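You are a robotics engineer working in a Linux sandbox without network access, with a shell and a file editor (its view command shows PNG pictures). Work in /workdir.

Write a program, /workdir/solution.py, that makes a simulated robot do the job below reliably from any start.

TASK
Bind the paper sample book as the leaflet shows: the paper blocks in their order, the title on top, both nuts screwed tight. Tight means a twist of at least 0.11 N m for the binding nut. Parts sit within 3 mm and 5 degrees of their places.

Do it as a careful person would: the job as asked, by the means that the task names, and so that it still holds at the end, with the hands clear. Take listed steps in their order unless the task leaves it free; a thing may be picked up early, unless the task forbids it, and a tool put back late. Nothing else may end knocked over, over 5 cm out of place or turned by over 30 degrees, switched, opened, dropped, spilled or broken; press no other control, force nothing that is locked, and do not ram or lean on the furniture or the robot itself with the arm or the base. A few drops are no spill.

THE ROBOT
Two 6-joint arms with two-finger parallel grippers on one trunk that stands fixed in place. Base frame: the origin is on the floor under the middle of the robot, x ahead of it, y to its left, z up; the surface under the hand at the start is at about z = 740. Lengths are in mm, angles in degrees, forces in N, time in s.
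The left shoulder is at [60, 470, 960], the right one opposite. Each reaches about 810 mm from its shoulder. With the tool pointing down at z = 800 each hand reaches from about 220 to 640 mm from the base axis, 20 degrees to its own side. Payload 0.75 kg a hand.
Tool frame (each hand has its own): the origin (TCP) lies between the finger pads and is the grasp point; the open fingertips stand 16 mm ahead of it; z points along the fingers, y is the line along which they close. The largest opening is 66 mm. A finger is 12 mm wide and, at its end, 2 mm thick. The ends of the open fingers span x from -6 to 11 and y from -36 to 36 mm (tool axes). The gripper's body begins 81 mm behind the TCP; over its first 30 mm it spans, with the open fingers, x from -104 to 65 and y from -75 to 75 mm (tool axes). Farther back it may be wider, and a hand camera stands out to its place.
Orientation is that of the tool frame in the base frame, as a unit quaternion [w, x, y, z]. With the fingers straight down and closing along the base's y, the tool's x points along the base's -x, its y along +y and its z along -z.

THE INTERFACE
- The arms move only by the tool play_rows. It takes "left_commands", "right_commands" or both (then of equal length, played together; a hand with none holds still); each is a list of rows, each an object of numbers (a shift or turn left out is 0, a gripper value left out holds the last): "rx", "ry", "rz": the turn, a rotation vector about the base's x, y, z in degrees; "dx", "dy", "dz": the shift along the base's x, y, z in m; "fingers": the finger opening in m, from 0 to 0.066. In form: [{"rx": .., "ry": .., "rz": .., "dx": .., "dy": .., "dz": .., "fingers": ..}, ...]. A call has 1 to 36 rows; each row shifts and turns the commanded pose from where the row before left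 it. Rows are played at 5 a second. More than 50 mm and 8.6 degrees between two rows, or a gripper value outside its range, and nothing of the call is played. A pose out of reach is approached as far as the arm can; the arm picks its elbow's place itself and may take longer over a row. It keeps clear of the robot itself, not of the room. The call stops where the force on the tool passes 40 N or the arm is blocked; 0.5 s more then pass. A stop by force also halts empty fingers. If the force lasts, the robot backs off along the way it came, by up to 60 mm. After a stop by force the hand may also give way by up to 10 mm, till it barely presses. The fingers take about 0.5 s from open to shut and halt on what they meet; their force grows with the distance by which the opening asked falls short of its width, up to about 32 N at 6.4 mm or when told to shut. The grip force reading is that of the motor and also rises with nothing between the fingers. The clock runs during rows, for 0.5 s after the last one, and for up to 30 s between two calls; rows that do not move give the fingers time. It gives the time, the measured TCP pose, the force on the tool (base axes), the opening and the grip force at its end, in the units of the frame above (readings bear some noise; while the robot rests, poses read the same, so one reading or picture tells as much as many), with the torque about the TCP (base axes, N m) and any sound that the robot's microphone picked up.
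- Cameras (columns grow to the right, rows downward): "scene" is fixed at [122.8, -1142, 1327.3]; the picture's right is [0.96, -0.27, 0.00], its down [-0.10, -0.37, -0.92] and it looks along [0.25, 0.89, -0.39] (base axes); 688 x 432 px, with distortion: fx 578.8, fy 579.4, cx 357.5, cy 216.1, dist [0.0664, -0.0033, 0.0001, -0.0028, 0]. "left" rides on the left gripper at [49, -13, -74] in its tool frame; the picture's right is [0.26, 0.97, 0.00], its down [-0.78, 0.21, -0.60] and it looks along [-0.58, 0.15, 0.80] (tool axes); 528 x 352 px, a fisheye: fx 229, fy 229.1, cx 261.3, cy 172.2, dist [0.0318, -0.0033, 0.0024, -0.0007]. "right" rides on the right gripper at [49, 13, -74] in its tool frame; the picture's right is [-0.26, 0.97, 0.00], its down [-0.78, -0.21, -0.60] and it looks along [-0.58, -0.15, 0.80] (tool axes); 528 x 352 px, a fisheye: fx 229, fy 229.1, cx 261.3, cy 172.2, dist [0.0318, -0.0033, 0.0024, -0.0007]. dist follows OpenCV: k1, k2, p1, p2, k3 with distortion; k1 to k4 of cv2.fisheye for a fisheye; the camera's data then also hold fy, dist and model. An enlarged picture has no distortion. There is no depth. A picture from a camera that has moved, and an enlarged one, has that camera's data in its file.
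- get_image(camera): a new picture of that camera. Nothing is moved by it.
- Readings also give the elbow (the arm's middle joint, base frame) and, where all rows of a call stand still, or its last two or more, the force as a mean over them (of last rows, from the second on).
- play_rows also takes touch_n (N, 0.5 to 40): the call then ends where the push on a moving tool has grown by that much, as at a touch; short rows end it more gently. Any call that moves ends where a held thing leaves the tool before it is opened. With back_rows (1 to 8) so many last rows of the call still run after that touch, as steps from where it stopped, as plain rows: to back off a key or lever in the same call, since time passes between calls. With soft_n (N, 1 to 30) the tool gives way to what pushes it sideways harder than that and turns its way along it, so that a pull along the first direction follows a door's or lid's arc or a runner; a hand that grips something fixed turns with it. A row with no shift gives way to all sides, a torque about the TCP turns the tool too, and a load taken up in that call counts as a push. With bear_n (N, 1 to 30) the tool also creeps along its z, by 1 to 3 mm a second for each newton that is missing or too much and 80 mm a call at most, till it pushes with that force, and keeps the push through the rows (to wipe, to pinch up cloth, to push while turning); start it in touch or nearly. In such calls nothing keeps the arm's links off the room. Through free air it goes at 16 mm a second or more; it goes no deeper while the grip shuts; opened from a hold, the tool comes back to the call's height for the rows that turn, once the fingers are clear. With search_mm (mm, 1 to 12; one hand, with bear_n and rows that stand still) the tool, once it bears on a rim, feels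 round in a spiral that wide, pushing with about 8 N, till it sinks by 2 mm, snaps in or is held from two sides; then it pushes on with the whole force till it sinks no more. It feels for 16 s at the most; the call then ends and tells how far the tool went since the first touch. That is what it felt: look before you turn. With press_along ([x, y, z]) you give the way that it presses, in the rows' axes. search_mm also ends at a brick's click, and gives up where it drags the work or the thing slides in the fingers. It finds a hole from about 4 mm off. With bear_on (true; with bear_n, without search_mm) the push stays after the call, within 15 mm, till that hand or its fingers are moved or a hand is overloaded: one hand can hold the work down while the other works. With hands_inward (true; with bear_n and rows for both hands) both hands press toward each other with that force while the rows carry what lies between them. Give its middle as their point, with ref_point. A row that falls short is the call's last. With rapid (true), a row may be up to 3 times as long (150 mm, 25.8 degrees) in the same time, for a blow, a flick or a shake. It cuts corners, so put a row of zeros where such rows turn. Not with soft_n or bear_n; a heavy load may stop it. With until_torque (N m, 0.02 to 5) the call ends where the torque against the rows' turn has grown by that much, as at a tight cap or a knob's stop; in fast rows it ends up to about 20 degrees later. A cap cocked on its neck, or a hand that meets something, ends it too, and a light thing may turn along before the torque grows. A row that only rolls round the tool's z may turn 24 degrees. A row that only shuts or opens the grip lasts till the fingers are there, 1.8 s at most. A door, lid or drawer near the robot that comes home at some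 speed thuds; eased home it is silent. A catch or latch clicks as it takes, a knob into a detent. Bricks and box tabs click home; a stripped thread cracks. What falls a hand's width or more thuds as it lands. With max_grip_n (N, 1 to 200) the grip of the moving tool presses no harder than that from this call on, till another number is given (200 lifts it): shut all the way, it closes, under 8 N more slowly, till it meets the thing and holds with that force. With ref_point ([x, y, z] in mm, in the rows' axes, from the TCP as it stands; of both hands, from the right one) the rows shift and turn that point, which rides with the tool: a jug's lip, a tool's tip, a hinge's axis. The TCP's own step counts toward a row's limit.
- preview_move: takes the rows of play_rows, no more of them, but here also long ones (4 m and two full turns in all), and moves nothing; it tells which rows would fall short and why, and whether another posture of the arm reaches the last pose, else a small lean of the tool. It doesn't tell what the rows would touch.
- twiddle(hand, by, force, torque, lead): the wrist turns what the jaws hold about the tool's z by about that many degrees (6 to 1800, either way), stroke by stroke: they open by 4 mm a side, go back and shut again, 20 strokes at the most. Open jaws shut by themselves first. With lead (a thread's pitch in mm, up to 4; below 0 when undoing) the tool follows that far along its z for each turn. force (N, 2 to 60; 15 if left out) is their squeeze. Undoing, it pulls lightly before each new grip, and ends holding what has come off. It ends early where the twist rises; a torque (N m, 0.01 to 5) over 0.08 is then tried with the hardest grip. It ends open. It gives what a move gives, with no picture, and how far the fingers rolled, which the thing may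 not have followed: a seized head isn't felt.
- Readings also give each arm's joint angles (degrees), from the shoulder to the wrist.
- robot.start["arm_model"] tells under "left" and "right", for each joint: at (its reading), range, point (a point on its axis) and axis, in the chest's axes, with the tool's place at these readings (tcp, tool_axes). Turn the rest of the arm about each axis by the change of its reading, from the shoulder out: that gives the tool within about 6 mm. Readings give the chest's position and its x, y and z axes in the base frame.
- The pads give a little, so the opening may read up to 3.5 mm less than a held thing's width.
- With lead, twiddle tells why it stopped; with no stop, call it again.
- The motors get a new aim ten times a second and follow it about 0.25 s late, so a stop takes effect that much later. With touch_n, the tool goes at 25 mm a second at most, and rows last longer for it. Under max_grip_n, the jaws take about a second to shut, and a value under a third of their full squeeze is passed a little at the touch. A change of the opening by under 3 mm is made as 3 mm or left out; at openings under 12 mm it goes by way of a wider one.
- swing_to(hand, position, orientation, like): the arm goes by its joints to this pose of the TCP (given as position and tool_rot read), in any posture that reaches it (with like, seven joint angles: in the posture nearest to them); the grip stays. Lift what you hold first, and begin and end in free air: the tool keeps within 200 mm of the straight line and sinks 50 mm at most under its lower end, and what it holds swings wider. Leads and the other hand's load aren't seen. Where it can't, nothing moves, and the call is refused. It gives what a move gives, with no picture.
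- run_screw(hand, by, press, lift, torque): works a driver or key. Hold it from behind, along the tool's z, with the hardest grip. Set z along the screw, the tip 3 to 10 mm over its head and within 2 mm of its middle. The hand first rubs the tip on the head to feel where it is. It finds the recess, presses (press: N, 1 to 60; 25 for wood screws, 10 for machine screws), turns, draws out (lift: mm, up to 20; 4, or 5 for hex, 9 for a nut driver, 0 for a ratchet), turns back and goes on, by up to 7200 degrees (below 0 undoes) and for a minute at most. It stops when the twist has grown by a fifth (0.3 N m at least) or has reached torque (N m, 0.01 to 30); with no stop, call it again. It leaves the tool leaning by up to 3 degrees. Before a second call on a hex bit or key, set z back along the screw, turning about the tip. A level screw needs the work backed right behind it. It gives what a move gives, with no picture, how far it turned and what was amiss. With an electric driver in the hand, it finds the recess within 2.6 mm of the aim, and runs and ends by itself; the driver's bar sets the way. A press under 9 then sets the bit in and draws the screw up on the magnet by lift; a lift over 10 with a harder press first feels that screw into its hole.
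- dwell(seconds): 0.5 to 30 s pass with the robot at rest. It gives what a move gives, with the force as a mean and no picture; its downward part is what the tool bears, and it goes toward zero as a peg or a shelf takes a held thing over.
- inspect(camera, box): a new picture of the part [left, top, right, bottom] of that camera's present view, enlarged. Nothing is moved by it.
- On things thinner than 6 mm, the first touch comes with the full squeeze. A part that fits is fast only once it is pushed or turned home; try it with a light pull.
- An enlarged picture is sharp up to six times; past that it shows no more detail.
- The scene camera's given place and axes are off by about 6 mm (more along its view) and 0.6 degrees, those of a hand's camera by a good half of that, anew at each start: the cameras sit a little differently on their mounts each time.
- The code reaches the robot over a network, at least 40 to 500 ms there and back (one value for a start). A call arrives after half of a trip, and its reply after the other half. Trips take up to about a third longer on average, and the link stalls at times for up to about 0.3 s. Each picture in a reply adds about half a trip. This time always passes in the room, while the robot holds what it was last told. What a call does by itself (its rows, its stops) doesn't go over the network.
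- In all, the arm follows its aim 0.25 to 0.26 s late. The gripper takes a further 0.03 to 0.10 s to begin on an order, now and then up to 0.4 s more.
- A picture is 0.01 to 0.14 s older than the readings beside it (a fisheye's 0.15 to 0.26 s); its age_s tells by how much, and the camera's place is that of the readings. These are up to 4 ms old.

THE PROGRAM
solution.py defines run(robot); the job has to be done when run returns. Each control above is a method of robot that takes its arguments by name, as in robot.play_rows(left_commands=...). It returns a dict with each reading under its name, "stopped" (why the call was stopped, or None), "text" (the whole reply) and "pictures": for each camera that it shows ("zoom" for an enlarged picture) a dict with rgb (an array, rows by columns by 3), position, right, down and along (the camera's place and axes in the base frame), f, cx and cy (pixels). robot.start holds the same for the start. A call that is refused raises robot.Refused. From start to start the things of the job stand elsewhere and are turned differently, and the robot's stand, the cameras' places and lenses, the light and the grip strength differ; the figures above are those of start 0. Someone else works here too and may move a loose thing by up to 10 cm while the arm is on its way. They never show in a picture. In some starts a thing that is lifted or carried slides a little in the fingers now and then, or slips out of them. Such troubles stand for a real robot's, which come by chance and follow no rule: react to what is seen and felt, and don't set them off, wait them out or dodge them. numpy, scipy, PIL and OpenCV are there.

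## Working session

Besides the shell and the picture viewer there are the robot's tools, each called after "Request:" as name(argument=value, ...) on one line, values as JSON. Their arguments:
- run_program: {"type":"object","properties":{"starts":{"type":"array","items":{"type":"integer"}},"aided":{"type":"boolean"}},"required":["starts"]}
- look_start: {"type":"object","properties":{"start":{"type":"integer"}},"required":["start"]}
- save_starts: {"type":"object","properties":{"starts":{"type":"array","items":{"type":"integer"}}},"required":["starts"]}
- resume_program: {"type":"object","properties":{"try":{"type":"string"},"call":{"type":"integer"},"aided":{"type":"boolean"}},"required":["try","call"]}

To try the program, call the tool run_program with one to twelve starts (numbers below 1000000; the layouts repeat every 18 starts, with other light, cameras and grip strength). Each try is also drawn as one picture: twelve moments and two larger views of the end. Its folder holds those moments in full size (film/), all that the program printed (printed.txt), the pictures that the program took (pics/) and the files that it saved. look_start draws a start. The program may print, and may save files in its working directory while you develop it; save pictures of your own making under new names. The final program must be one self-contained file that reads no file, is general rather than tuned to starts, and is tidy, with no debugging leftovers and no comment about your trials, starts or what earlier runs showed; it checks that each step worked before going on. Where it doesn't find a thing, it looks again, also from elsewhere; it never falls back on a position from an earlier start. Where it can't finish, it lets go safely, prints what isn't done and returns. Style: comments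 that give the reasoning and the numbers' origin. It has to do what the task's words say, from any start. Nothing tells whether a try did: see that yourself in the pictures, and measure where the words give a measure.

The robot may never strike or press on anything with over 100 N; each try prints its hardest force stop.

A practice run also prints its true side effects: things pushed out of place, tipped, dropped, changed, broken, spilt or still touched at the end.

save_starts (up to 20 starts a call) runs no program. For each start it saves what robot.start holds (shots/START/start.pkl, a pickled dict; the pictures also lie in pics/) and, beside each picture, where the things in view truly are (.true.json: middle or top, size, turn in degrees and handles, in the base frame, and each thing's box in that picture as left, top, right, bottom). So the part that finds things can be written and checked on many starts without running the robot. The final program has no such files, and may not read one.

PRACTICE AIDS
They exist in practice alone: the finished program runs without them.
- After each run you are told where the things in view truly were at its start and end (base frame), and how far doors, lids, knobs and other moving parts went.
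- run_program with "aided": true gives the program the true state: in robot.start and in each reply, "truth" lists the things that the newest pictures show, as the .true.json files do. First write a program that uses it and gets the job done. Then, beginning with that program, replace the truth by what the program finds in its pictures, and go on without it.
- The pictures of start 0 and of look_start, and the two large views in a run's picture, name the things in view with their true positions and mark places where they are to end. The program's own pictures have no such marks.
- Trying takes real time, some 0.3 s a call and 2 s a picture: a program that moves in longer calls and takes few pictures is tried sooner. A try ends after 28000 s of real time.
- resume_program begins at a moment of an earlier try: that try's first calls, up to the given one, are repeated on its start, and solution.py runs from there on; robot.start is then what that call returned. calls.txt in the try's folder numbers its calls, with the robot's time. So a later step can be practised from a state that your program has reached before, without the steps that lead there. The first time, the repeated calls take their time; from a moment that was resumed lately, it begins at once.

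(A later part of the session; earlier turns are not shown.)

```bash
cd /workdir && cat src/a_geom.py src/b_view.py src/c_arm.py
```

```text
from contextlib import suppress
from functools import cached_property, partial
from itertools import product

import cv2
import numpy as np
from scipy import ndimage
from scipy.optimize import least_squares
from scipy.spatial import ConvexHull
from scipy.spatial.transform import Rotation


class Trouble(Exception):
    """A step that cannot be done; its text says which."""


class Slipped(Trouble):
    """The thing in the hand has left it."""


# ---------------------------------------------------------------- poses
# A pose is a 4x4 matrix. Lengths are in mm and angles in degrees throughout.

def pose(axes=np.eye(3), origin=(0, 0, 0)):
    T = np.eye(4)
    T[:3, :3], T[:3, 3] = axes, origin
    return T


def shift(x=0., y=0., z=0.):
    return pose(origin=(x, y, z))


def turn(x=0., y=0., z=0.):
    return pose(cv2.Rodrigues(np.radians([x, y, z]))[0])


def inv(T):
    return pose(T[:3, :3].T, -T[:3, :3].T @ T[:3, 3])


def carry(T, points):
    return np.asarray(points, float) @ T[:3, :3].T + T[:3, 3]


def from_vector(v):
    return pose(turn(*v[3:])[:3, :3], v[:3])


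def to_vector(T):
    return np.r_[T[:3, 3], Rotation.from_matrix(T[:3, :3]).as_rotvec(degrees=True)]


def difference(goal, T):
    """Shift and turn, in the base axes, that take T to the goal."""
    return to_vector(pose(goal[:3, :3] @ T[:3, :3].T, goal[:3, 3] - T[:3, 3]))


def lying(x, y, z, yaw):
    return shift(x, y, z) @ turn(z=yaw)


def yaw_of(T):
    return np.degrees(np.arctan2(T[1, 0], T[0, 0]))


def tilt_of(T):
    return np.degrees(np.arccos(min(1., abs(T[2, 2]))))


def upset_of(T):
    """Like the tilt, but on to 180 for a frame that is upside down."""
    return tilt_of(T) if T[2, 2] > 0 else 180 - tilt_of(T)


def wrap(angle):
    return (angle + 180) % 360 - 180


DOWN = turn(x=180)      # fingers straight down, the tool's x along the x of the frame before it


# ---------------------------------------------------------------- pictures

# Colours as log(red / green) and log(blue / green), which shading leaves alone: means over many
# pictures, good to 0.03 once the camera's cast is taken off. Brass comes out as yellow.
COLOURS = {'purple': (.38, .31), 'blue': (-.28, .28), 'green': (-.43, -.45), 'white': (.04, -.04),
           'pink': (.52, .13), 'yellow': (.13, -.92), 'wood': (.22, -.35), 'table': (-.07, -.19),
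           'shaded table': (-.11, -.07), 'room': (-.14, .13)}
COLOUR = {name: index + 1 for index, name in enumerate(COLOURS)}        # 0 stands for unseen


class View:
    """A picture from a hand camera, with that camera's pose as well as it is known."""

    def __init__(self, picture, camera, mount, opening, cast=0.):
        self.rgb = picture['rgb']
        self.size = np.array(self.rgb.shape[1::-1])
        self.focal = np.array([picture['f'], picture.get('fy', picture['f'])])
        self.centre = np.array([picture['cx'], picture['cy']])
        self.fisheye = picture['dist'] if picture.get('model') == 'fisheye' else None
        self.camera, self.cast = camera, cast
        rgb = self.rgb.astype(np.float32)
        # The lens blurs in linear light, so edges are placed in that; they are picked out in
        # logarithms with most of the brightness taken off, where shadows hardly show.
        self.light = (rgb / 255) ** 2.2
        log = np.log(rgb + 8)
        self.tone = log - .8 * log.mean(2, keepdims=True)
        self.clear = np.zeros(self.rgb.shape[:2], np.uint8)
        self.clear[3:-3, 3:-3] = 1
        if self.fisheye is not None:        # its picture is a disc, of about 1.15 f
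            rows, columns = np.indices(self.clear.shape)
            self.clear[np.hypot(columns - self.centre[0], rows - self.centre[1]) > 1.1 * self.focal[0]] = 0
        for side in (-1, 1):
            self.hide(camera @ inv(mount), FINGER_HULL * (1, side, 1) + (0, side * opening / 2, 0))

    @property
    def eye(self):
        return self.camera[:3, 3]

    def hide(self, T, corners):
        """Leaves out what lies behind the convex body with these corners."""
        between = np.linspace(0, 1, 9)[:, None, None, None]
        points = carry(T, corners[:, None] * between + corners * (1 - between)).reshape(-1, 3)
        pixels = self.pixels(points[carry(inv(self.camera), points)[:, 2] > 5])
        cv2.fillConvexPoly(self.clear, cv2.convexHull(pixels.round().astype(np.int32)), 0)

    def pixels(self, points):
        p = carry(inv(self.camera), points)
        if self.fisheye is None:
            return p[..., :2] / np.maximum(p[..., 2:], 1) * self.focal + self.centre
        radius = np.hypot(p[..., 0], p[..., 1]) + 1e-9
        angle = np.arctan2(radius, p[..., 2])
        bent = np.minimum(angle, 1.5)
        bent = bent * (1 + sum(k * bent ** (2 * i + 2) for i, k in enumerate(self.fisheye)))
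        return p[..., :2] * (bent / radius)[..., None] * self.focal + self.centre

    def sample(self, image, pixels, how=cv2.INTER_LINEAR):
        pixels = np.clip(pixels, -9, 9999).astype(np.float32)
        return cv2.remap(image, pixels[..., 0], pixels[..., 1], how)

    def shows(self, points):
        return self.sample(self.clear, self.pixels(points)[None])[0] > 0

    @cached_property
    def ratios(self):
        smooth = cv2.GaussianBlur(self.tone, (0, 0), 1)
        return smooth[..., [0, 2]] - smooth[..., 1:2]

    @cached_property
    def colours(self):
        nearest = ((self.ratios[:, :, None] - np.float32(list(COLOURS.values())) - self.cast) ** 2).sum(3).argmin(2)
        return (nearest + 1).astype(np.uint8) * self.clear

    def measure_cast(self):
        """How far the camera and the light tint the picture, told by the boards: no cast makes wood
        look like anything else here, but one can make purple look pink."""
        wood = self.colours == COLOUR['wood']
        return np.median(self.ratios[wood], 0) - np.float32(COLOURS['wood']) if wood.mean() > .005 else self.cast

    def plan(self, z):
        """Where the plane at height z shows, for a grid of millimetres (columns x, rows y), and the
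        base x and y of the grid's first point."""
        span = int(min(380, 1.5 * (self.eye[2] - z)))
        corner = self.eye[:2].round() - span
        x, y = np.meshgrid(corner[0] + np.arange(2 * span), corner[1] + np.arange(2 * span))
        return self.pixels(np.dstack([x, y, np.full_like(x, z)])), corner


# An outline is an array with a row for each point on an edge: the point, the edge's direction, and
# how far above it a second edge runs that may show instead (the top of a side seen at a slant).

def line(a, b, count, rise=0):
    a, b = np.array(a, float), np.array(b, float)
    along = (np.arange(count)[:, None] + .5) / count
    return np.hstack([a + along * (b - a), np.tile([*(b - a) / np.linalg.norm(b - a), rise], (count, 1))])


def circle(centre, radius, count):
    angle = np.arange(count) * 2 * np.pi / count
    cos, sin, zero = np.cos(angle), np.sin(angle), np.zeros(count)
    return np.c_[centre + radius * np.c_[cos, sin, zero], -sin, cos, zero, zero]


def project(view, T, outline):
    """Where the outline's points show, and the directions along and across it there."""
    pixels = view.pixels(carry(T, outline[:, :3]))
    along = view.pixels(carry(T, outline[:, :3] + .1 * outline[:, 3:6])) - pixels
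    along /= np.linalg.norm(along, axis=1, keepdims=True) + 1e-12
    return pixels, along, along[:, ::-1] * (-1, 1)


def find_edges(view, T, outline, reach):
    """For each point of the outline, the edge within about `reach` pixels across it: its place,
    the direction across, and how many pixels off it is (infinite if there is none)."""
    pixels, along, across = project(view, T, outline)
    steps = np.arange(-reach - 3, reach + 3.1, .5)
    path = pixels[:, None] + steps[:, None] * across[:, None]
    fine = reach <= 3
    profile = np.mean([view.sample(view.light if fine else view.tone, path + side * along[:, None])
                       for side in (-1.5, 0, 1.5)], 0)
    slope = 2 * np.linalg.norm(ndimage.gaussian_filter1d(profile, 1.5, axis=1, order=1), axis=2)
    if fine:
        slope /= 4 * profile.mean((1, 2))[:, None] + .01       # as a contrast, like the other
    peak = np.zeros_like(slope, bool)
    peak[:, 3:-3] = (slope[:, 3:-3] >= slope[:, 2:-4]) & (slope[:, 3:-3] > slope[:, 4:-2])
    best = np.clip(np.argmax(slope * peak * np.exp(-.5 * (steps / reach) ** 2), 1), 1, len(steps) - 2)
    rows = np.arange(len(best))
    before, at, after = (slope[rows, best + k] for k in (-1, 0, 1))
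    offset = steps[best] + .25 * (before - after) / np.minimum(before - 2 * at + after, -1e-9)
    found = peak[rows, best] & (at > .02) & view.shows(carry(T, outline[:, :3]))      # grain alone gives about 0.01
    return pixels + offset[:, None] * across, across, np.where(found, abs(offset), np.inf)


class Fit:
    """The pose at which an outline best matches the edges in some views.

    `outline(eye)` gives it as seen from that place in its own frame. `spread` tells how far the
    pose may be from the guess, along and about the guess's own axes; `slack` how many mm the
    outline may lie off in the picture. `share` is the part of its visible points that met an edge.
    """

    def __init__(self, view, guess, outline, spread, slack):
        scale = view.focal[0] / np.linalg.norm(carry(guess, outline(carry(inv(guess), view.eye))[:, :3].mean(0)) - view.eye)
        reaches = np.geomspace(max(4., slack * scale), 3.5, 4).tolist() + [3, 2]
        state, prior = np.zeros(6), 1 / np.array(spread, float) ** 2
        for reach in reaches:
            T = guess @ from_vector(state)
            edges = outline(carry(inv(T), view.eye))
            places, across, off = find_edges(view, T, edges, reach)
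            if reach <= 3 and edges[:, 6].any():
                upper = edges.copy()
                upper[:, 2] += edges[:, 6]
                other = find_edges(view, T, upper, reach)
                nearer = other[2] < off
                for ours, theirs in zip((edges, places, across, off), (upper, *other)):
                    ours[nearer] = theirs[nearer]
            found = np.isfinite(off)
            points, places, across = edges[found, :3], places[found], across[found]

            def misses(s):
                return ((view.pixels(carry(guess @ from_vector(s), points)) - places) * across).sum(1)
            for step in range(4):
                miss = misses(state)
                slopes = np.array([misses(state + .01 * e) - miss for e in np.eye(6)]).T / .01
                # Neighbouring points err alike, so each counts as if it were good to reach / 2.
                weight = (2 / reach) ** 2 / (1 + (5 * miss / reach) ** 2) ** min(step + 1, 2)
                normal = slopes.T @ (slopes * weight[:, None]) + np.diag(prior)
                state = state - np.linalg.solve(normal, slopes.T @ (weight * miss) + prior * state)
        self.pose, self.covariance, self.view = guess @ from_vector(state), np.linalg.inv(normal), view
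        self.outline, self.scale = edges, scale
        self.visible = view.shows(carry(self.pose, edges[:, :3]))
        near = max(1.2, .55 * scale)        # edges are bevelled
        self.matched = find_edges(view, self.pose, edges, 3.5)[2] < near      # by colour, past a shadow
        self.matched[found] |= abs(misses(state)) < near
        self.share = self.matched.sum() / max(1, self.visible.sum())

    @cached_property
    def clarity(self):
        """From 0 to 1: how much the two sides of the outline differ. Unlike the share, it is not
        fooled by the grain of a dark close-up."""
        pixels, along, across = project(self.view, self.pose, self.outline)
        step = max(1.5, .5 * self.scale) * across
        around = np.array([a * along + b * across for a, b in product((-1, 0, 1), repeat=2)]) * max(.8, .18 * self.scale)
        one, other = (np.log(self.view.sample(self.view.rgb, pixels + side + around).mean(0) + 12) for side in (-step, step))
        return (np.minimum(np.linalg.norm(one - other, axis=1) / .35, 1) * self.visible).sum() / max(1, self.visible.sum())


# ---------------------------------------------------------------- the arms

JOINTS = [0, 1, 3, 4, 5, 6]     # of the seven listed, the third does not move
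REACH = 600.                    # shoulder to wrist; 606 would be the arm stretched straight
LEAST_REACH = 228.              # at about 205 the hand meets the arm's base
SPARE = (9, 3, 9, 9, 9, 9)      # degrees that a plan keeps from the joints' limits; the far parts need the shoulder's
HAND_LENGTH = 200.              # wrist to TCP
OPEN = 66.
TIP_Z = 16.                     # the fingertips' edge in the tool frame ...
PAD_X = 3.7                     # ... and its middle: it runs from x = -1.3 to 8.7
# One finger with a margin round it, y counted outward from its inner face.
FINGER_HULL = np.array([(-2, -.7, 17), (10, -.7, 17), (-2, 3, 17), (10, 3, 17),
                        (-32, 7.5, -66), (22, 7.5, -66), (-32, 62, -66), (22, 62, -66)], float)
BODY = np.array(list(product((-104, 65), (-75, 75), [-81])))      # the corners where the gripper's body begins


def finger_outline(opening):
    """The tip edge and the straight back edge of both fingers (triangulated from pictures)."""
    y = opening / 2 - .1
    one = np.vstack([line((.7, y, TIP_Z), (5.7, y, TIP_Z), 12), line((-2, y + .2, 14), (-9.22, y + 2.24, -6), 20)])
    return np.vstack([one, one * (1, -1, 1, 1, -1, 1, 1)])


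def given_camera(picture):
    axes = np.array([picture['right'], picture['down'], picture['along']]).T
    return pose(Rotation.from_matrix(axes).as_matrix(), picture['position'])


class Arm:
    """One arm with its camera. Its poses are true ones: the readings with the calibration applied."""

    def __init__(self, robot, side):
        self.robot, self.side, self.sign = robot, side, 1 if side == 'left' else -1
        model, chest = robot.start['arm_model'][side], np.array(robot.start['chest position'])
        self.zero = np.array(model['at'])[JOINTS]
        self.pivots = np.array(model['point'])[JOINTS] + chest
        self.axes = np.array(model['axis'])[JOINTS]
        self.axes /= np.linalg.norm(self.axes, axis=1, keepdims=True)
        self.limits = np.array(model['range'])[JOINTS]
        self.flange = pose(Rotation.from_matrix(np.array(model['tool_axes']).T).as_matrix(), model['tcp'] + chest)
        self.shoulder = self.pivots[1]
        self.offset, self.flex = np.zeros(6), np.zeros(6)      # what the motors' readings leave out
        self.lag_change = np.zeros((2, 6))
        self.command, self.anchored = None, False              # joint angles of the commanded pose
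        self.other = None                                      # the other arm
        self.load, self.held = None, None                      # the thing in the hand, and its pose there
        self.read(robot.start)
        self.lens = robot.start['pictures'][side]
        self.mount, self.mount_covariance = inv(self.tool()) @ given_camera(self.lens), None
        self.cast = View(self.lens, given_camera(self.lens), self.mount, self.opening).measure_cast()

    # -- geometry

    def chain(self, q):
        """The tool's pose for these joint angles, and its shift and turn per degree of each."""
        T, axes, pivots = np.eye(4), [], []
        for axis, pivot, angle in zip(self.axes, self.pivots, q - self.zero):
            axes.append(T[:3, :3] @ axis)
            pivots.append(T[:3, :3] @ pivot + T[:3, 3])
            joint = turn(*axis * angle)
            joint[:3, 3] = pivot - joint[:3, :3] @ pivot
            T = T @ joint
        T = T @ self.flange
        return T, np.vstack([np.radians(np.cross(axes, T[:3, 3] - pivots)).T, np.transpose(axes)])

    def lever(self, q):
        """The lever of the hand's weight about each joint, as a part of its usual length."""
        T, slopes = self.chain(q)
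        sink = np.degrees(slopes[2]) + np.cross(slopes[3:].T, -HAND_LENGTH / 2 * T[:3, 2])[:, 2]
        return -sink / (400, 400, 250, 50, 50, 400)

    def swung(self, angle):
        """How everything that the arm has measured moves if its first joint is off by this angle."""
        return shift(*self.pivots[0]) @ turn(*self.axes[0] * angle) @ shift(*-self.pivots[0])

    def tool(self, q=None):
        q = self.q if q is None else q
        return self.chain(q + self.offset + self.flex * self.lever(q))[0]

    def solve(self, T, q):
        for _ in range(40):
            now, slopes = self.chain(q)
            step = np.linalg.lstsq(slopes, difference(T, now), rcond=None)[0]
            q = q + step * min(1, 15 / (abs(step).max() + 1e-9))
            if abs(step).max() < 1e-3:
                break
        return q

    def stretch(self, T):
        return np.linalg.norm(T[:3, 3] - HAND_LENGTH * T[:3, 2] - self.shoulder)

    def joints_for(self, T, near=None, margin=3):
        """The readings at which the tool is truly at T (elbow up); None if it cannot get there."""
        if not 170 < self.stretch(T) <= REACH + 2:
            return None
        if near is None:
            x, y = T[:2, 3] - self.shoulder[:2]
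            swing = -self.sign * np.degrees(np.arctan2(y, x))
            near = np.array([swing, 20, 85, 0, 75, wrap(swing + self.sign * (yaw_of(T) - 180))])
        q = self.solve(T, near)
        q = q - self.offset - self.flex * self.lever(q)
        q[5] = wrap(q[5])
        return q if ((q > self.limits[:, 0] + margin) & (q < self.limits[:, 1] - margin)).all() else None

    def can_reach(self, *poses):
        """Whether it gets to these poses with something to spare, for the joints and for its own base."""
        return all(self.stretch(T) > LEAST_REACH and self.joints_for(T, margin=SPARE) is not None for T in poses)

    # -- readings

    def read(self, reply):
        self.reply = reply
        self.opening = reply[self.side + '_grip_width']
        # The angles come rounded to 0.1 degrees, a millimetre at the tool; the pose refines them.
        q = np.array(reply[self.side + '_joint angles'])[JOINTS]
        w, x, y, z = reply[self.side + '_tool_rot']
        T, slopes = self.chain(q)
        miss = difference(pose(Rotation.from_quat([x, y, z, w]).as_matrix(), reply[self.side + '_position']), T)
        weight = np.array([.5, .5, .5, 1, 1, 1])
        self.q = q + np.linalg.lstsq(np.vstack([slopes * weight[:, None], np.eye(6)]),
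                                     np.r_[miss * weight, np.zeros(6)], rcond=None)[0]
        return reply

    def preview(self):
        """A stand-in for the picture that the camera would take now, to tell where things would show."""
        return View(self.lens, self.tool() @ self.mount, self.mount, self.opening, self.cast)

    def look(self, points=None, margin=12, at_load=False):
        """A new picture: the whole view, or an enlargement round these points."""
        if points is None:
            picture = self.robot.get_image(camera=self.side)['pictures'][self.side]
        else:
            whole = self.preview()
            pixels = np.clip(whole.pixels(points), 0, whole.size)
            low, high = np.maximum(pixels.min(0) - margin, 0), np.minimum(pixels.max(0) + margin, whole.size)
            picture = self.robot.inspect(camera=self.side, box=[int(v) for v in (*low, *high)])['pictures']['zoom']
        view = View(picture, self.tool() @ self.mount, self.mount, self.opening, self.cast)
        view.q, view.picture = self.q, picture
        if self.load and not at_load:
            view.hide(self.tool() @ self.held, self.load.corners() * 1.04)
        return view

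    def calibrate_mount(self):
        """Finds where the camera truly sits (some 3 mm off its given place each way) from the open fingers."""
        outline = finger_outline(self.opening)
        view = self.look(carry(self.tool(), outline[:, :3]), 36)
        view.clear[:] = 1
        for start in sorted(product(range(-12, 13, 4), repeat=3), key=np.linalg.norm):
            fit = Fit(view, self.tool() @ shift(*start), lambda eye: outline, (9, 9, 9, .3, .3, .3), 3)
            if fit.matched.mean() > .93:
                self.mount, self.mount_covariance = inv(fit.pose) @ view.camera, fit.covariance
                return

    def calibrate(self, sightings):
        """Fits the joints' offsets so that the parts lie level, at their heights, and at the same
        place in every view. Each sighting is a part and its Fit."""
        def weight(covariance, shift_error, turn_error):
            floor = np.diag(np.repeat([shift_error, turn_error], 3) ** 2)
            return np.linalg.cholesky(np.linalg.inv(covariance + floor)).T
        weights = [weight(fit.covariance, .4, .2) for part, fit in sightings]      # the joints' play
        parts, mount = {part: fit.pose for part, fit in sightings}, self.mount
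        prior = np.diag(1 / np.r_[.01, [2.5] * 5, [.5] * 6, [1] * 6, [50, 50, 1, 10] * len(parts)])
        prior[12:18, 12:18] = weight(self.mount_covariance, .1, .01)

        def misses(values):
            self.offset, self.flex, self.mount = values[:6], values[6:12], inv(from_vector(values[12:18])) @ mount
            for (part, T), (x, y, z, yaw) in zip(parts.items(), values[18:].reshape(-1, 4)):
                part.pose = lying(T[0, 3] + x, T[1, 3] + y, part.floor + z, yaw_of(T) + yaw)
            return np.concatenate([prior @ values] + [
                w @ to_vector(inv(part.pose) @ self.tool(fit.view.q) @ self.mount @ inv(fit.view.camera) @ fit.pose)
                for (part, fit), w in zip(sightings, weights)])
        values = np.zeros(len(prior))
        for scale in (10, 2):       # a part that someone moved between two views must not count
            values = least_squares(misses, values, loss='cauchy', f_scale=scale, max_nfev=15).x
        misses(values)

    # -- moving

    def lag(self):
        """How far each joint stays off its command after moving up (first row) or down (second).
        Friction and sag, measured on moves both ways; the shoulder's grows with the arm's stretch."""
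        sag = 1.5 * self.lever(self.q)[1]
        return np.array([[-.13, .3, 0, -.2, -.22, -.2], [.1, sag, .95, .2, .2, .17]]) + self.lag_change

    def anchor(self):
        """Sets the command outright. It is not known at first, nor after a call that was cut short."""
        command = self.q - self.lag().mean(0)
        T = self.chain(command)[0]
        x, y, z, w = Rotation.from_matrix(T[:3, :3]).as_quat()
        self.read(self.robot.swing_to(hand=self.side, position=T[:3, 3].tolist(), orientation=[w, x, y, z],
                                      like=self.reply[self.side + '_joint angles']))
        self.command, self.anchored = command, True

    def play(self, commands, opening=None):
        """Plays commands given as joint angles, after setting the fingers if an opening is given.
        Returns why the call was cut short, or None."""
        path = [self.command]
        for q in commands:      # a row may take 50 mm and 8.6 degrees, or 24 if it only rolls
            step, change = difference(self.chain(q)[0], self.chain(path[-1])[0]), q - path[-1]
            size = max(np.linalg.norm(step[:3]) / 40, np.linalg.norm(step[3:]) / 7) if change[:5].any() else abs(change[5]) / 23
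            path += list(np.linspace(path[-1], q, int(size) + 2)[1:])
        poses = [self.chain(q)[0] for q in path]
        steps = [difference(b, a) / (1000, 1000, 1000, 1, 1, 1) for a, b in zip(poses, poses[1:])]
        rows = [] if opening is None else [{'fingers': opening / 1000}]
        rows += [dict(zip(('dx', 'dy', 'dz', 'rx', 'ry', 'rz'), step.tolist())) for step in steps] + [{'dz': 0.}]
        self.command = path[-1]
        for first in range(0, len(rows), 36):
            reply = self.read(self.robot.play_rows(**{self.side + '_commands': rows[first:first + 36]}))
            stopped = reply['stopped'] or ('out of reach' if 'out of reach' in reply['text'] else None)
            if stopped:     # that sets the commands of both arms to where they were then
                for arm in (self, self.other):
                    arm.read(reply)
                    arm.command, arm.anchored = arm.q, False
                break
        self.check_load()
        return stopped

    def check_load(self):
        if self.load and self.opening < self.grasp - min(6, self.grasp / 2):
            thing, self.load = self.load, None
            thing.pose = self.tool() @ self.held
            raise Slipped(f'the {thing.name} has slipped out of the {self.side} hand')

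    def move(self, goal, stride=30.):
        """Goes straight to the goal, some `stride` mm a row, each joint commanded ahead by its lag."""
        end = self.joints_for(goal)
        if end is None:
            raise Trouble(f'the {self.side} arm cannot reach {goal[:3, 3].round()}')
        begin, here = self.q, self.tool()[:3, 3]
        travel = end - begin
        roll = abs(travel[5] - travel[0]) + abs(travel[3:5]).max() / 2 + abs(travel[[1, 2, 4]].sum())
        count = int(np.ceil(1.3 * max(np.linalg.norm(goal[:3, 3] - here) / stride, roll / 5, .5)))
        shares = np.linspace(0, 1, count + 1)
        shares -= .3 * np.sin(2 * np.pi * shares) / (2 * np.pi)       # eases in and out
        path = [begin]
        for share in shares[1:-1]:
            q = begin + share * travel
            between = self.joints_for(pose(self.tool(q)[:3, :3], here + share * (goal[:3, 3] - here)), q)
            path.append(q if between is None else between)
        path.append(end)
        up, down = self.lag()
        ways = np.clip(np.diff(path, axis=0) / np.diff(shares)[:, None] / .15, -1, 1)
        stopped = self.play([q - (up + down) / 2 - way * (up - down) / 2 for q, way in zip(path[1:], ways)])
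        if not stopped:     # friction differs from robot to robot, and sag from pose to pose
            moved = np.array([travel > .5, travel < -.5]) & (abs(self.q - end) < 1.5)
            self.lag_change = .9 * self.lag_change + .5 * moved * (self.q - end)
        return stopped

    def relax(self):
        """Commands each joint to the middle of its play, where it neither moves nor pushes."""
        self.play([self.q - self.lag().mean(0)])

    def roll(self, angle, opening=None):
        """Turns the last joint alone to this angle, as fast as a row may."""
        return self.play([np.r_[self.command[:5], angle]], opening)

    def fingers(self, opening):
        self.play([], opening)

    def close_on(self, thing, width):
        """Shuts the fingers; tells whether they hold something of that width (the pads give a little)."""
        self.fingers(0)
        if width - 3.6 < self.opening < width + 2:
            self.load, self.held, self.grasp = thing, inv(self.tool()) @ thing.pose, self.opening
        return self.load is not None

    def let_go(self, opening=OPEN):
        self.load = None
        self.fingers(opening)

    def lower(self, gate, held, tolerance, depth):
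        """Lowers the frame `held`, which rides with the tool, through the gate and straight on by
        `depth`, or till it meets something. Returns how far below the gate it has got.

        Every move shakes the joints by some tenths of a degree, but one that is commanded to the
        middle of its play mostly stays put. So the wrist alone takes aim, and once that is within
        the tolerance the shoulder alone goes down.
        """
        up, down = self.lag()
        command = self.q - (up + down) / 2
        command[1] = self.q[1] - up[1] - .3 * (down[1] - up[1])
        bias = -(up + down)[3:] / 2
        sways = [(0, 3.5), (0, -3.5), (3.5, 0), (-3.5, 0)] * 2
        self.trace = []
        for _ in range(70):
            tool, slopes = self.tool(), self.chain(self.q + self.offset)[1]
            now = tool @ held
            slopes[:3] += np.radians(np.cross(slopes[3:].T, now[:3, 3] - tool[:3, 3])).T
            slopes, height = slopes[np.ix_([0, 1, 2, 5], [1, 3, 4, 5])], now[2, 3] - gate[2, 3]
            push = (command[1] - self.q[1] + up[1]) * -slopes[2, 0]               # in mm, of about 1.2 N each
            # A hole may catch on the shoulder below a post's thread; swaying under a light push frees it.
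            caught = push > 3 and 8 < -height < depth - 3 and len(sways) > 0
            miss = difference(gate @ shift(*sways.pop(0)) if caught else gate, now)[[0, 1, 2, 5]]
            if caught:
                stride, miss[2] = 5 - push, 0
            elif height < -4:
                stride = np.clip(depth + height + .7, 1.5, 4)
                miss[2] = -stride
            else:
                stride = min(max(2.5, height - 6), max(1.5, depth + height + .7))
                miss[2] = -height if height > 0 else -stride / 2       # the height at which the aim counts
            step = np.linalg.solve(slopes, miss)
            aside = np.linalg.norm((slopes[:, 1:] @ step[1:]) * (1, 1, 0, .7))     # a degree is 0.7 mm at the holes
            self.trace.append((height, aside, push, caught))
            blocked = push > (8 if height < -4 else 5) and not caught
            if height < -depth or blocked or (abs(height) < .7 and aside > 2.5 * tolerance):
                break
            bias += .25 * np.clip(step[1:], -.4, .4) * (height > 0)
            slack = .15 if height > -4 else .22         # the wrist's own friction
            command[3:] = self.q[3:] + step[1:] + bias + np.clip(.6 * step[1:], -slack, slack)
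            if aside < tolerance or not .7 < height < 8:
                command[1] += stride / -slopes[2, 0]
            if self.play([command.copy()]):
                break
        self.relax()        # or the hand would jerk down when the fingers open
        return -height
```

```bash
cd /workdir && cat src/d_parts.py src/e_bench.py
```

```text
# ---------------------------------------------------------------- the parts
# A flat part's frame: origin in the middle of its underside, x along it, y toward its holes.
# Sizes are as measured in enlarged pictures.

TABLE, BOARD = 740., 748.
RISER = 756.            # the flat parts start on ribs of the boards, this high
HOLES = np.array([(40., 18.), (-40., 18.)])     # the right arm's and the left arm's
HOLE_RADIUS, POST_RADIUS, POST_TOP = 3.4, 2.9, 56.2
QUADRANTS = np.array([(1, 1), (-1, 1), (-1, -1), (1, -1)])
LABEL = np.array([(45, 3), (-45, 3), (-45, -23), (45, -23)])    # the corners of the title's label


class Part:
    """A cover or a block of paper, and where it was last seen."""

    least_share = .85       # a true match gives over 0.9, one the wrong way round 0.73

    def __init__(self, name, colour, length, width, thickness, floor=RISER):
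        self.name, self.colour, self.floor = name, colour, floor
        self.half, self.thickness, self.top = np.array([length, width]) / 2, thickness, thickness
        self.titled = name == 'front cover'     # its white label tells it from the back cover
        self.pose, self.seen_by = None, None
        self.on_book = False                    # if so, it may lie on any colour

    def corners(self):
        return np.array([(x * self.half[0], y * self.half[1], z) for x, y, z in product((-1, 1), (-1, 1), (0, self.top))])

    def border(self, eye):
        """Where its colour ends: at the lower edge of a side that faces the eye, else at the upper."""
        edges = []
        for axis, sign in product((0, 1), (-1, 1)):
            rise = self.thickness if eye[axis] * sign > self.half[axis] else 0
            a, b = np.r_[self.half - 2, self.top - rise], np.r_[2 - self.half, self.top - rise]
            a[axis] = b[axis] = sign * self.half[axis]
            edges.append(line(a, b, 36 if axis else 18, rise))
        return np.vstack(edges)

    def outline(self, eye):
        return np.vstack([self.border(eye)] + [circle((*hole, self.top), HOLE_RADIUS, 20) for hole in HOLES])

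    def matches(self, blob):
        """Whether a patch of its colour may be this part, or some of it."""
        if self.colour == 'white' and blob.contrast < 1.15:     # the table, too, is grey in some lights
            return False
        if self.colour == 'purple' and (blob.white > .1) != self.titled:
            return False
        return blob.area > (4000 if blob.whole else 900) and blob.length < 190 and blob.width < 125

    def mask(self, view):
        return view.colours == COLOUR[self.colour]

    def spot(self, view):
        """The patches that may be this part, the likeliest first."""
        pixels, corner = view.plan(self.floor + self.top)
        mask, colours, brightness = (view.sample(image, pixels, cv2.INTER_NEAREST) for image in
                                     (self.mask(view).astype(np.uint8), view.colours, view.rgb[..., 1]))
        mask = cv2.morphologyEx(mask, cv2.MORPH_OPEN, np.ones((4, 4)))
        blobs = [Blob(contour, colours, brightness, corner)
                 for contour in cv2.findContours(mask, cv2.RETR_EXTERNAL, cv2.CHAIN_APPROX_SIMPLE)[0]
                 if cv2.contourArea(contour) > 60]
        blobs = [blob for blob in blobs if self.matches(blob) and
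                 (self.on_book or blob.grounded > (.2 if self.was_near(blob.centre, 100) else .55))]
        return sorted(blobs, key=lambda blob: -blob.area * (self.on_book + blob.grounded))

    def was_near(self, place, distance):
        return self.pose is not None and np.linalg.norm(self.pose[:2, 3] - place) < distance

    def guesses(self, view, blob, level):
        """The poses that it may have if the patch is this part."""
        top = np.r_[blob.centre, self.floor + self.top]
        places = [top]
        if blob.whole:      # the patch's length tells its distance, should it not lie where it did
            places.append(view.eye + (top - view.eye) * 2 * self.half[0] / blob.length)
        excess = carry(turn(z=blob.yaw), (blob.length / 2 - self.half[0], 0, 0))
        places += [top + excess, top - excess]      # a shadow may have changed either end of the patch
        guesses = [lying(x, y, z - self.top, blob.yaw) for x, y, z in places]
        if level > 8:
            guesses += [guess @ turn(x=roll) for roll in (-16, 16) for guess in guesses] + self.leaning(view, blob)
        return guesses

    def leaning(self, view, blob):
        """The poses at which its corners would show where the patch has them, as it may lie after a fall."""
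        sights = (blob.corners - view.eye[:2]) * (1, -1) / (view.eye[2] - self.floor - self.top)
        turns, places = cv2.solvePnPGeneric(np.c_[QUADRANTS * self.half, np.zeros(4)], sights, np.eye(3), None,
                                            flags=cv2.SOLVEPNP_IPPE)[1:3]
        poses = [shift(*view.eye) @ DOWN @ pose(cv2.Rodrigues(r)[0], t.ravel()) @ shift(z=-self.top / 2) for r, t in zip(turns, places)]
        return [T for T in poses if T[2, 2] > .4 and TABLE - 25 < T[2, 3] < TABLE + POST_TOP + 25]

    def match(self, view, guesses, level):
        """The best Fit from these guesses, or None. `level`: how many degrees it may lean, or seem to."""
        good = []
        for guess in guesses:
            fit = max((Fit(view, guess @ turn(z=flip), self.outline, (8, 8, 8, level, level, 5), 5) for flip in (0, 180)),
                      key=lambda fit: fit.matched.sum())
            if fit.share > self.least_share and fit.visible.mean() > .6:
                good.append(fit)
                if fit.share > self.least_share + .1:
                    break
        return max(good, key=lambda fit: fit.share, default=None)

    def measure(self, view, blob, level=None):
        return self.match(view, self.guesses(view, blob, level), level)


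def flank_points(eye, centre, radius):
    """Where the lines of sight graze an upright cylinder."""
    away = np.array(eye[:2]) - centre
    bearing, spread = np.arctan2(away[1], away[0]), np.arccos(min(1, radius / np.linalg.norm(away)))
    return [centre + radius * np.array([np.cos(a), np.sin(a)]) for a in (bearing - spread, bearing + spread)]


def post_outline(eye, hole, foot):
    """A post from height `foot` up: its flanks as far as the chamfer, and the flat disc at its tip."""
    flanks = [line((*p, foot + 2), (*p, POST_TOP - 2), 14) for p in flank_points(eye, hole, POST_RADIUS)]
    return np.vstack(flanks + [circle((*hole, POST_TOP), 2, 16)])


class Book(Part):
    """The back cover with its posts, known by the topmost of the layers threaded on them."""

    least_share = .72       # the layers have play on the posts, so not all of the outline can match at once

    def __init__(self):
        super().__init__('book', 'purple', 127, 60, 3, TABLE)
        self.layers = 0
        self.nuts = [False, False]      # whether each post has its nut on

    def add(self, part):
        self.layers += 1
        self.top += part.thickness
        self.colour, self.titled, self.half, self.thickness = part.colour, part.titled, part.half, part.thickness

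    def corners(self):
        return np.vstack([super().corners(), np.c_[HOLES, [POST_TOP] * 2]])

    def tips(self, eye, foot=POST_TOP - 13):
        """The bare posts from that height up."""
        return np.vstack([np.zeros((0, 7))] + [post_outline(eye, hole, max(foot, self.top))
                                               for hole, taken in zip(HOLES, self.nuts) if not taken])

    def outline(self, eye):
        label = [line((*a, self.top), (*b, self.top), 16) for a, b in zip(LABEL, np.roll(LABEL, 1, 0)) if self.titled]
        return np.vstack([self.border(eye), self.tips(eye, 0), *label])


class Nut(Part):
    """A knurled nut. Its frame: origin in its middle, z along the bore toward its top.

    Its faces look alike, but it takes the thread only with its top up. So `up` keeps track of the
    way that the top is believed to face.
    """

    # Radius and height of its rims, from the mouth of the bore round to the other face.
    RIMS = np.array([(4.1, 5), (9.05, 5), (9.8, 4.2), (9.8, -4.2), (9.05, -5), (4.1, -5)])

    def __init__(self):
        super().__init__('nut', 'yellow', 20, 20, 5, BOARD)
        self.up = np.array([0., 0., 1.])

    def corners(self):
        return np.vstack([circle((0, 0, z), 10.5, 8)[:, :3] for z in (-5, 5)])

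    @classmethod
    def outline(cls, eye):
        """The face toward the eye, and the silhouette: where a band that shows meets one that doesn't."""
        rims = cls.RIMS * (1, np.sign(eye[2]))
        rings = [circle((0, 0, z), radius, 36) for radius, z in rims]
        shows = [((eye - ring[:, :3]) * np.c_[ring[:, :2] / a[0] * (a[1] - b[1]), np.full(36, b[0] - a[0])]).sum(1) > 0
                 for ring, a, b in zip(rings, rims, rims[1:])]
        edges = [rings[k][shows[k - 1] != shows[k]] for k in range(1, 5)]
        if abs(eye[2]) > .25 * np.linalg.norm(eye):
            edges[:1] = rings[:2]
        if np.linalg.norm(eye[:2]) > .3 * np.linalg.norm(eye):
            flanks = flank_points(eye, (0, 0), 9.8)
            edges += [line((*p, -4), (*p, 4), 5) for p in flanks]
        return np.vstack(edges)

    def mask(self, view):
        """Brass, and the glare where it mirrors a lamp."""
        glare = (view.rgb[..., :2].min(2) > 240) & (view.clear > 0)
        return ndimage.binary_fill_holes(super().mask(view) | glare)

    def matches(self, blob):
        return 120 < blob.area < 750 and blob.length < 36

    def guesses(self, view, blob, level):
        """It may lie flat and, unless a level is given, lean on a board's edge or stand on its rim."""
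        middle = np.r_[blob.centre, self.floor + self.top]
        sight = (view.eye - middle) / (view.eye - middle)[2]
        # Its side mirrors the ground, so the patch may be just its face, on a post too.
        guesses = [shift(*middle + lift * sight - (0, 0, min(lift, 5))) for lift in (0, 5, 10)]
        if level is None:
            guesses += [lying(*middle, yaw) @ turn(y=tilt)
                        for tilt, yaw in (*product((40,), range(0, 360, 45)), *product((85,), range(0, 180, 20)))]
        return guesses + ([] if self.pose is None else [self.pose])

    def match(self, view, guesses, level):
        """The clearest Fit from these guesses, or None."""
        leans = [2 if tilt_of(guess) < 1 else 15 for guess in guesses]
        fits = [Fit(view, guess, self.outline, (5, 5, 5, lean, lean, .1), 3) for guess, lean in zip(guesses, leans)]
        best = max(fits, key=lambda fit: fit.share + fit.clarity)
        if best.share + best.clarity < 1.68 or best.visible.mean() < .6:     # true matches give over 1.75, false under 1.55
            return None
        if tilt_of(best.pose) < 18:        # nothing here props it up so little
            best.pose = shift(*best.pose[:3, 3])
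        # One that stands on its rim beside a board has toppled off it, top first.
        around = np.array(list(product(range(-24, 25, 4), range(-24, 25, 4), [0])))
        pixels = view.pixels(around + (*best.pose[:2, 3], BOARD))
        wood = view.sample(view.colours, pixels[None], cv2.INTER_NEAREST)[0] == COLOUR['wood']
        if best.pose[:3, 2] @ (self.up - wood @ around / len(around) / 9) < 0:      # a board to one side weighs 0.7
            best.pose = best.pose @ DOWN
        return best


class Blob:
    """A patch of one colour in a plan: its enclosing rectangle and what lies in and round it."""

    def __init__(self, contour, plan, brightness, corner):
        centre, sides, angle = cv2.minAreaRect(contour)
        self.centre, self.length, self.width = corner + centre, max(sides), min(sides)
        self.yaw = angle if sides[0] >= sides[1] else angle + 90
        along = (contour[:, 0] - centre) @ turn(z=self.yaw)[:2, :2] / (self.length, self.width)
        self.corners = corner + contour[(along @ QUADRANTS.T).argmax(0), 0]
        x, y, w, h = cv2.boundingRect(contour)
        near, bright = (np.pad(image, 14)[y:y + h + 28, x:x + w + 28] for image in (plan, brightness))
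        outside = np.ones_like(near)
        cv2.fillConvexPoly(outside, cv2.convexHull(contour) - (x - 14, y - 14), 0)
        distance = cv2.distanceTransform(outside, cv2.DIST_L2, 3)
        self.area = int((outside == 0).sum())
        self.white = (near[outside == 0] == COLOUR['white']).mean()
        self.whole = (near[distance < 3] == 0).mean() < .01
        around = (distance > 4) & (distance < 14) & (near > 0)
        # Real things lie on wood or table; the leaflet's drawings are surrounded by white.
        ground = [COLOUR[c] for c in ('wood', 'table', 'shaded table')]
        self.grounded = np.isin(near[around], ground).sum() / max(1, around.sum())
        self.contrast = bright[outside == 0].mean() * around.sum() / max(1, bright[around].sum())


# ---------------------------------------------------------------- finding things

TRAVEL = 835.       # fingertips this high clear the posts, with a part in the hand too
SURVEY = 275.       # a camera this high over a thing keeps the hand clear of the leaflet
STATIONS = [(400, 300), (530, 300), (400, 60), (280, 300), (620, 330), (530, 60), (280, 60), (450, 500)]


class Bench:
    """Both arms and what they know of the table."""

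    def __init__(self, robot):
        self.robot = robot
        self.arms = [Arm(robot, side) for side in ('left', 'right')]
        self.arms[0].other, self.arms[1].other = self.arms[::-1]
        self.busy, self.undone = None, []
        self.book = Book()
        # In the order of the leaflet's steps.
        self.layers = [Part(colour + ' block', colour, 124.8, 57.8, 8)
                       for colour in ('blue', 'green', 'yellow', 'pink', 'white')]
        self.layers.append(Part('front cover', 'purple', 127, 60, 3))
        self.surveys = []
        for arm in self.arms:
            self.note(arm, arm.preview())

    def note(self, arm, view):
        view.q = arm.q
        self.surveys.append((arm, view))
        return view

    def nearest_arm(self, point):
        return min(self.arms, key=lambda arm: np.linalg.norm(arm.shoulder[:2] - point[:2]))

    def park(self, arm):
        self.travel(arm, lying(280, 400 * arm.sign, 950, 180) @ DOWN)

    def go(self, arm, goal, height=TRAVEL):
        """Takes this arm to the goal, once the other one is out of its way."""
        if self.busy not in (None, arm):
            self.park(self.busy)
        self.busy = arm
        return self.travel(arm, goal, height)

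    def travel(self, arm, goal, height=TRAVEL):
        """Up, across and down: the fingertips cross at this height at least."""
        here = arm.tool()
        stops = [goal]
        if np.linalg.norm(goal[:2, 3] - here[:2, 3]) > 10 or abs(difference(goal, here)[3:]).max() > 10:
            rises = [height - carry(T, (0, 0, TIP_Z))[2] for T in (here, goal)]
            stops = [self.raised(arm, T, rise) for T, rise in zip((here, goal), rises) if rise > 3] + stops
        for stop in stops:
            stopped = arm.move(stop)
            if stopped:
                return stopped
            if not arm.anchored and carry(stop, (0, 0, TIP_Z))[2] > height - 5:
                arm.anchor()

    @staticmethod
    def leaned(arm, T, pivot=None, most=45):
        """The pose, leaned toward the shoulder about the pivot as far as it takes to reach it."""
        pivot = T[:3, 3] if pivot is None else pivot
        x, y = (pivot - arm.shoulder)[:2] / np.linalg.norm((pivot - arm.shoulder)[:2])
        for angle in range(0, most + 1, 1):
            goal = shift(*pivot) @ turn(y * angle, -x * angle) @ shift(*-pivot) @ T
            if arm.stretch(goal) < REACH - 3:
                break
        return goal

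    def raised(self, arm, T, rise):
        """The pose that much higher: leaned if it is far, and upright if a joint would come to its limit."""
        high = self.leaned(arm, shift(z=rise) @ T)
        return self.leaned(arm, lying(*high[:3, 3], yaw_of(high)) @ DOWN) if arm.joints_for(high) is None else high

    def lift(self, arm, rise, stride=8):
        arm.move(self.raised(arm, arm.tool(), rise), stride)

    def overlook(self, arm, point, distance, yaw=None, slant=.18):
        """The pose from which the camera sees the point from that far, in the part of the picture
        that the fingers leave free: `slant` is the tangent of its angle with the tool's z."""
        if yaw is None:
            yaw = np.degrees(np.arctan2(*(arm.shoulder - point)[1::-1]))
        aim = arm.mount[:3, 3] + distance * np.array([-slant, 0, 1])
        return self.leaned(arm, lying(*point, yaw) @ DOWN @ shift(*-aim), np.array(point, float))

    def survey(self, arm, x, y):
        goal = self.overlook(arm, np.array([x, y, RISER]), SURVEY)
        if arm.can_reach(goal):
            self.go(arm, goal)
            return self.note(arm, arm.look())

    def search(self, thing, recognise, since=0):
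        """Looks over the table till `recognise(view)` gives a result; it also gives the places that
        deserve a closer look. Pictures from number `since` on are tried first."""
        views, leads, followed = [view for arm, view in self.surveys[since:]], [], []
        if thing.pose is not None:
            leads.append(thing.pose[:2, 3])
        stations = [np.array([x, y * arm.sign]) for arm in sorted(self.arms, key=lambda a: a is not self.busy)
                    for x, y in STATIONS]
        while views or leads or stations:
            if views:
                result, places = recognise(views.pop())
                if result is not None:
                    return result
                leads += [p for p in places if p[0] > 150 and np.linalg.norm(p - self.nearest_arm(p).shoulder[:2]) < 780]
                continue
            place = leads.pop(0) if leads else stations.pop(0)
            if all(np.linalg.norm(place - done) > 30 for done in followed):
                followed.append(place)
                view = self.survey(self.nearest_arm(place), *place)
                views += [view] if view else []
        raise Trouble(f'the {thing.name} is nowhere to be seen')

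    def find(self, part, since=0, level=4):
        def recognise(view):
            blobs = part.spot(view)[:2]
            fits = [part.measure(view, blob, level) for blob in blobs]
            fits = [fit for fit in fits if fit and fit.share > part.least_share + .03 and fit.visible.mean() > .8]
            return fits[0].pose if fits else None, [blob.centre for blob in blobs]
        part.pose = self.search(part, recognise, since)

    def sight(self, arm, part, level=None, margin=15):
        """Measures the part in an enlarged picture from where the hand is. None if it isn't there."""
        view = arm.look(carry(part.pose, part.corners() * (*1 + margin / part.half, 1)))
        # Should its colour mislead, its edges still show whether it lies where it did.
        for guesses in [part.guesses(view, blob, level) for blob in part.spot(view)[:2]] + [[part.pose]]:
            fit = part.match(view, guesses, level)
            if fit:
                part.pose, part.seen_by = fit.pose, arm
                return fit

    def calibrate(self, arm):
        """The readings are degrees off the true angles; the parts near this arm serve as its target."""
        parts = sorted(self.layers, key=lambda part: np.linalg.norm(part.pose[:3, 3] - arm.shoulder))[:3]
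        parts.sort(key=lambda part: part.pose[0, 3])
        # Three rolls of the hand, and the same parts from places well apart.
        visits = [(parts[0], 190, 180), (parts[2], 190, 180), (parts[2], 245, -90), (parts[0], 245, -90), (parts[1], 245, 90)]
        sightings = []
        for target, distance, yaw in visits:
            self.go(arm, self.overlook(arm, target.pose[:3, 3], distance, yaw * arm.sign))
            if arm.mount_covariance is None:
                arm.calibrate_mount()
            for part in parts:
                if part is target or arm.preview().shows(carry(part.pose, part.corners() * (.8, .8, 1))).mean() > .7:
                    fit = self.sight(arm, part, 5) or part is target and self.sight(arm, part, 5, 90)
                    sightings += [(part, fit)] if fit else []
        if len(sightings) < 5 or arm.mount_covariance is None:
            raise Trouble(f'the {arm.side} camera cannot be calibrated')
        arm.calibrate(sightings)

    def hover(self, arm):
        self.go(arm, self.overlook(arm, carry(self.book.pose, (0, 0, 20)), 220))

    def reconcile(self):
        """No arm can tell by itself how far its first joint is off, so their places differ by up to
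        30 mm. The true angles are those at which both see the back cover in the same place."""
        book, seen = self.book, {}

        def misses(angles):
            one, other = (arm.swung(angle) @ seen[arm] for arm, angle in zip(self.arms, angles))
            return np.r_[difference(one, other)[[0, 1, 5]] / (2, 2, .8), angles / 2.5]      # each in its usual errors
        for arm in self.arms[::-1] * 3:
            self.hover(arm)
            if self.sight(arm, book, 1, 40):
                seen[arm] = book.pose
            else:
                seen.clear()
                self.find(book, len(self.surveys), 1)
            angles = least_squares(misses, np.zeros(2)).x if len(seen) == 2 else None
            if angles is not None:
                print('  reconcile', angles, misses(angles))
            if angles is not None and abs(misses(angles)).max() < 3:      # else someone has moved it between the looks
                for each, angle in zip(self.arms, angles):
                    each.offset[0] += angle
                    for part in self.layers + [book]:
                        part.pose = each.swung(angle * (part.seen_by is each)) @ part.pose
                break
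        for arm, view in self.surveys:
            view.camera = arm.tool(view.q) @ arm.mount
```

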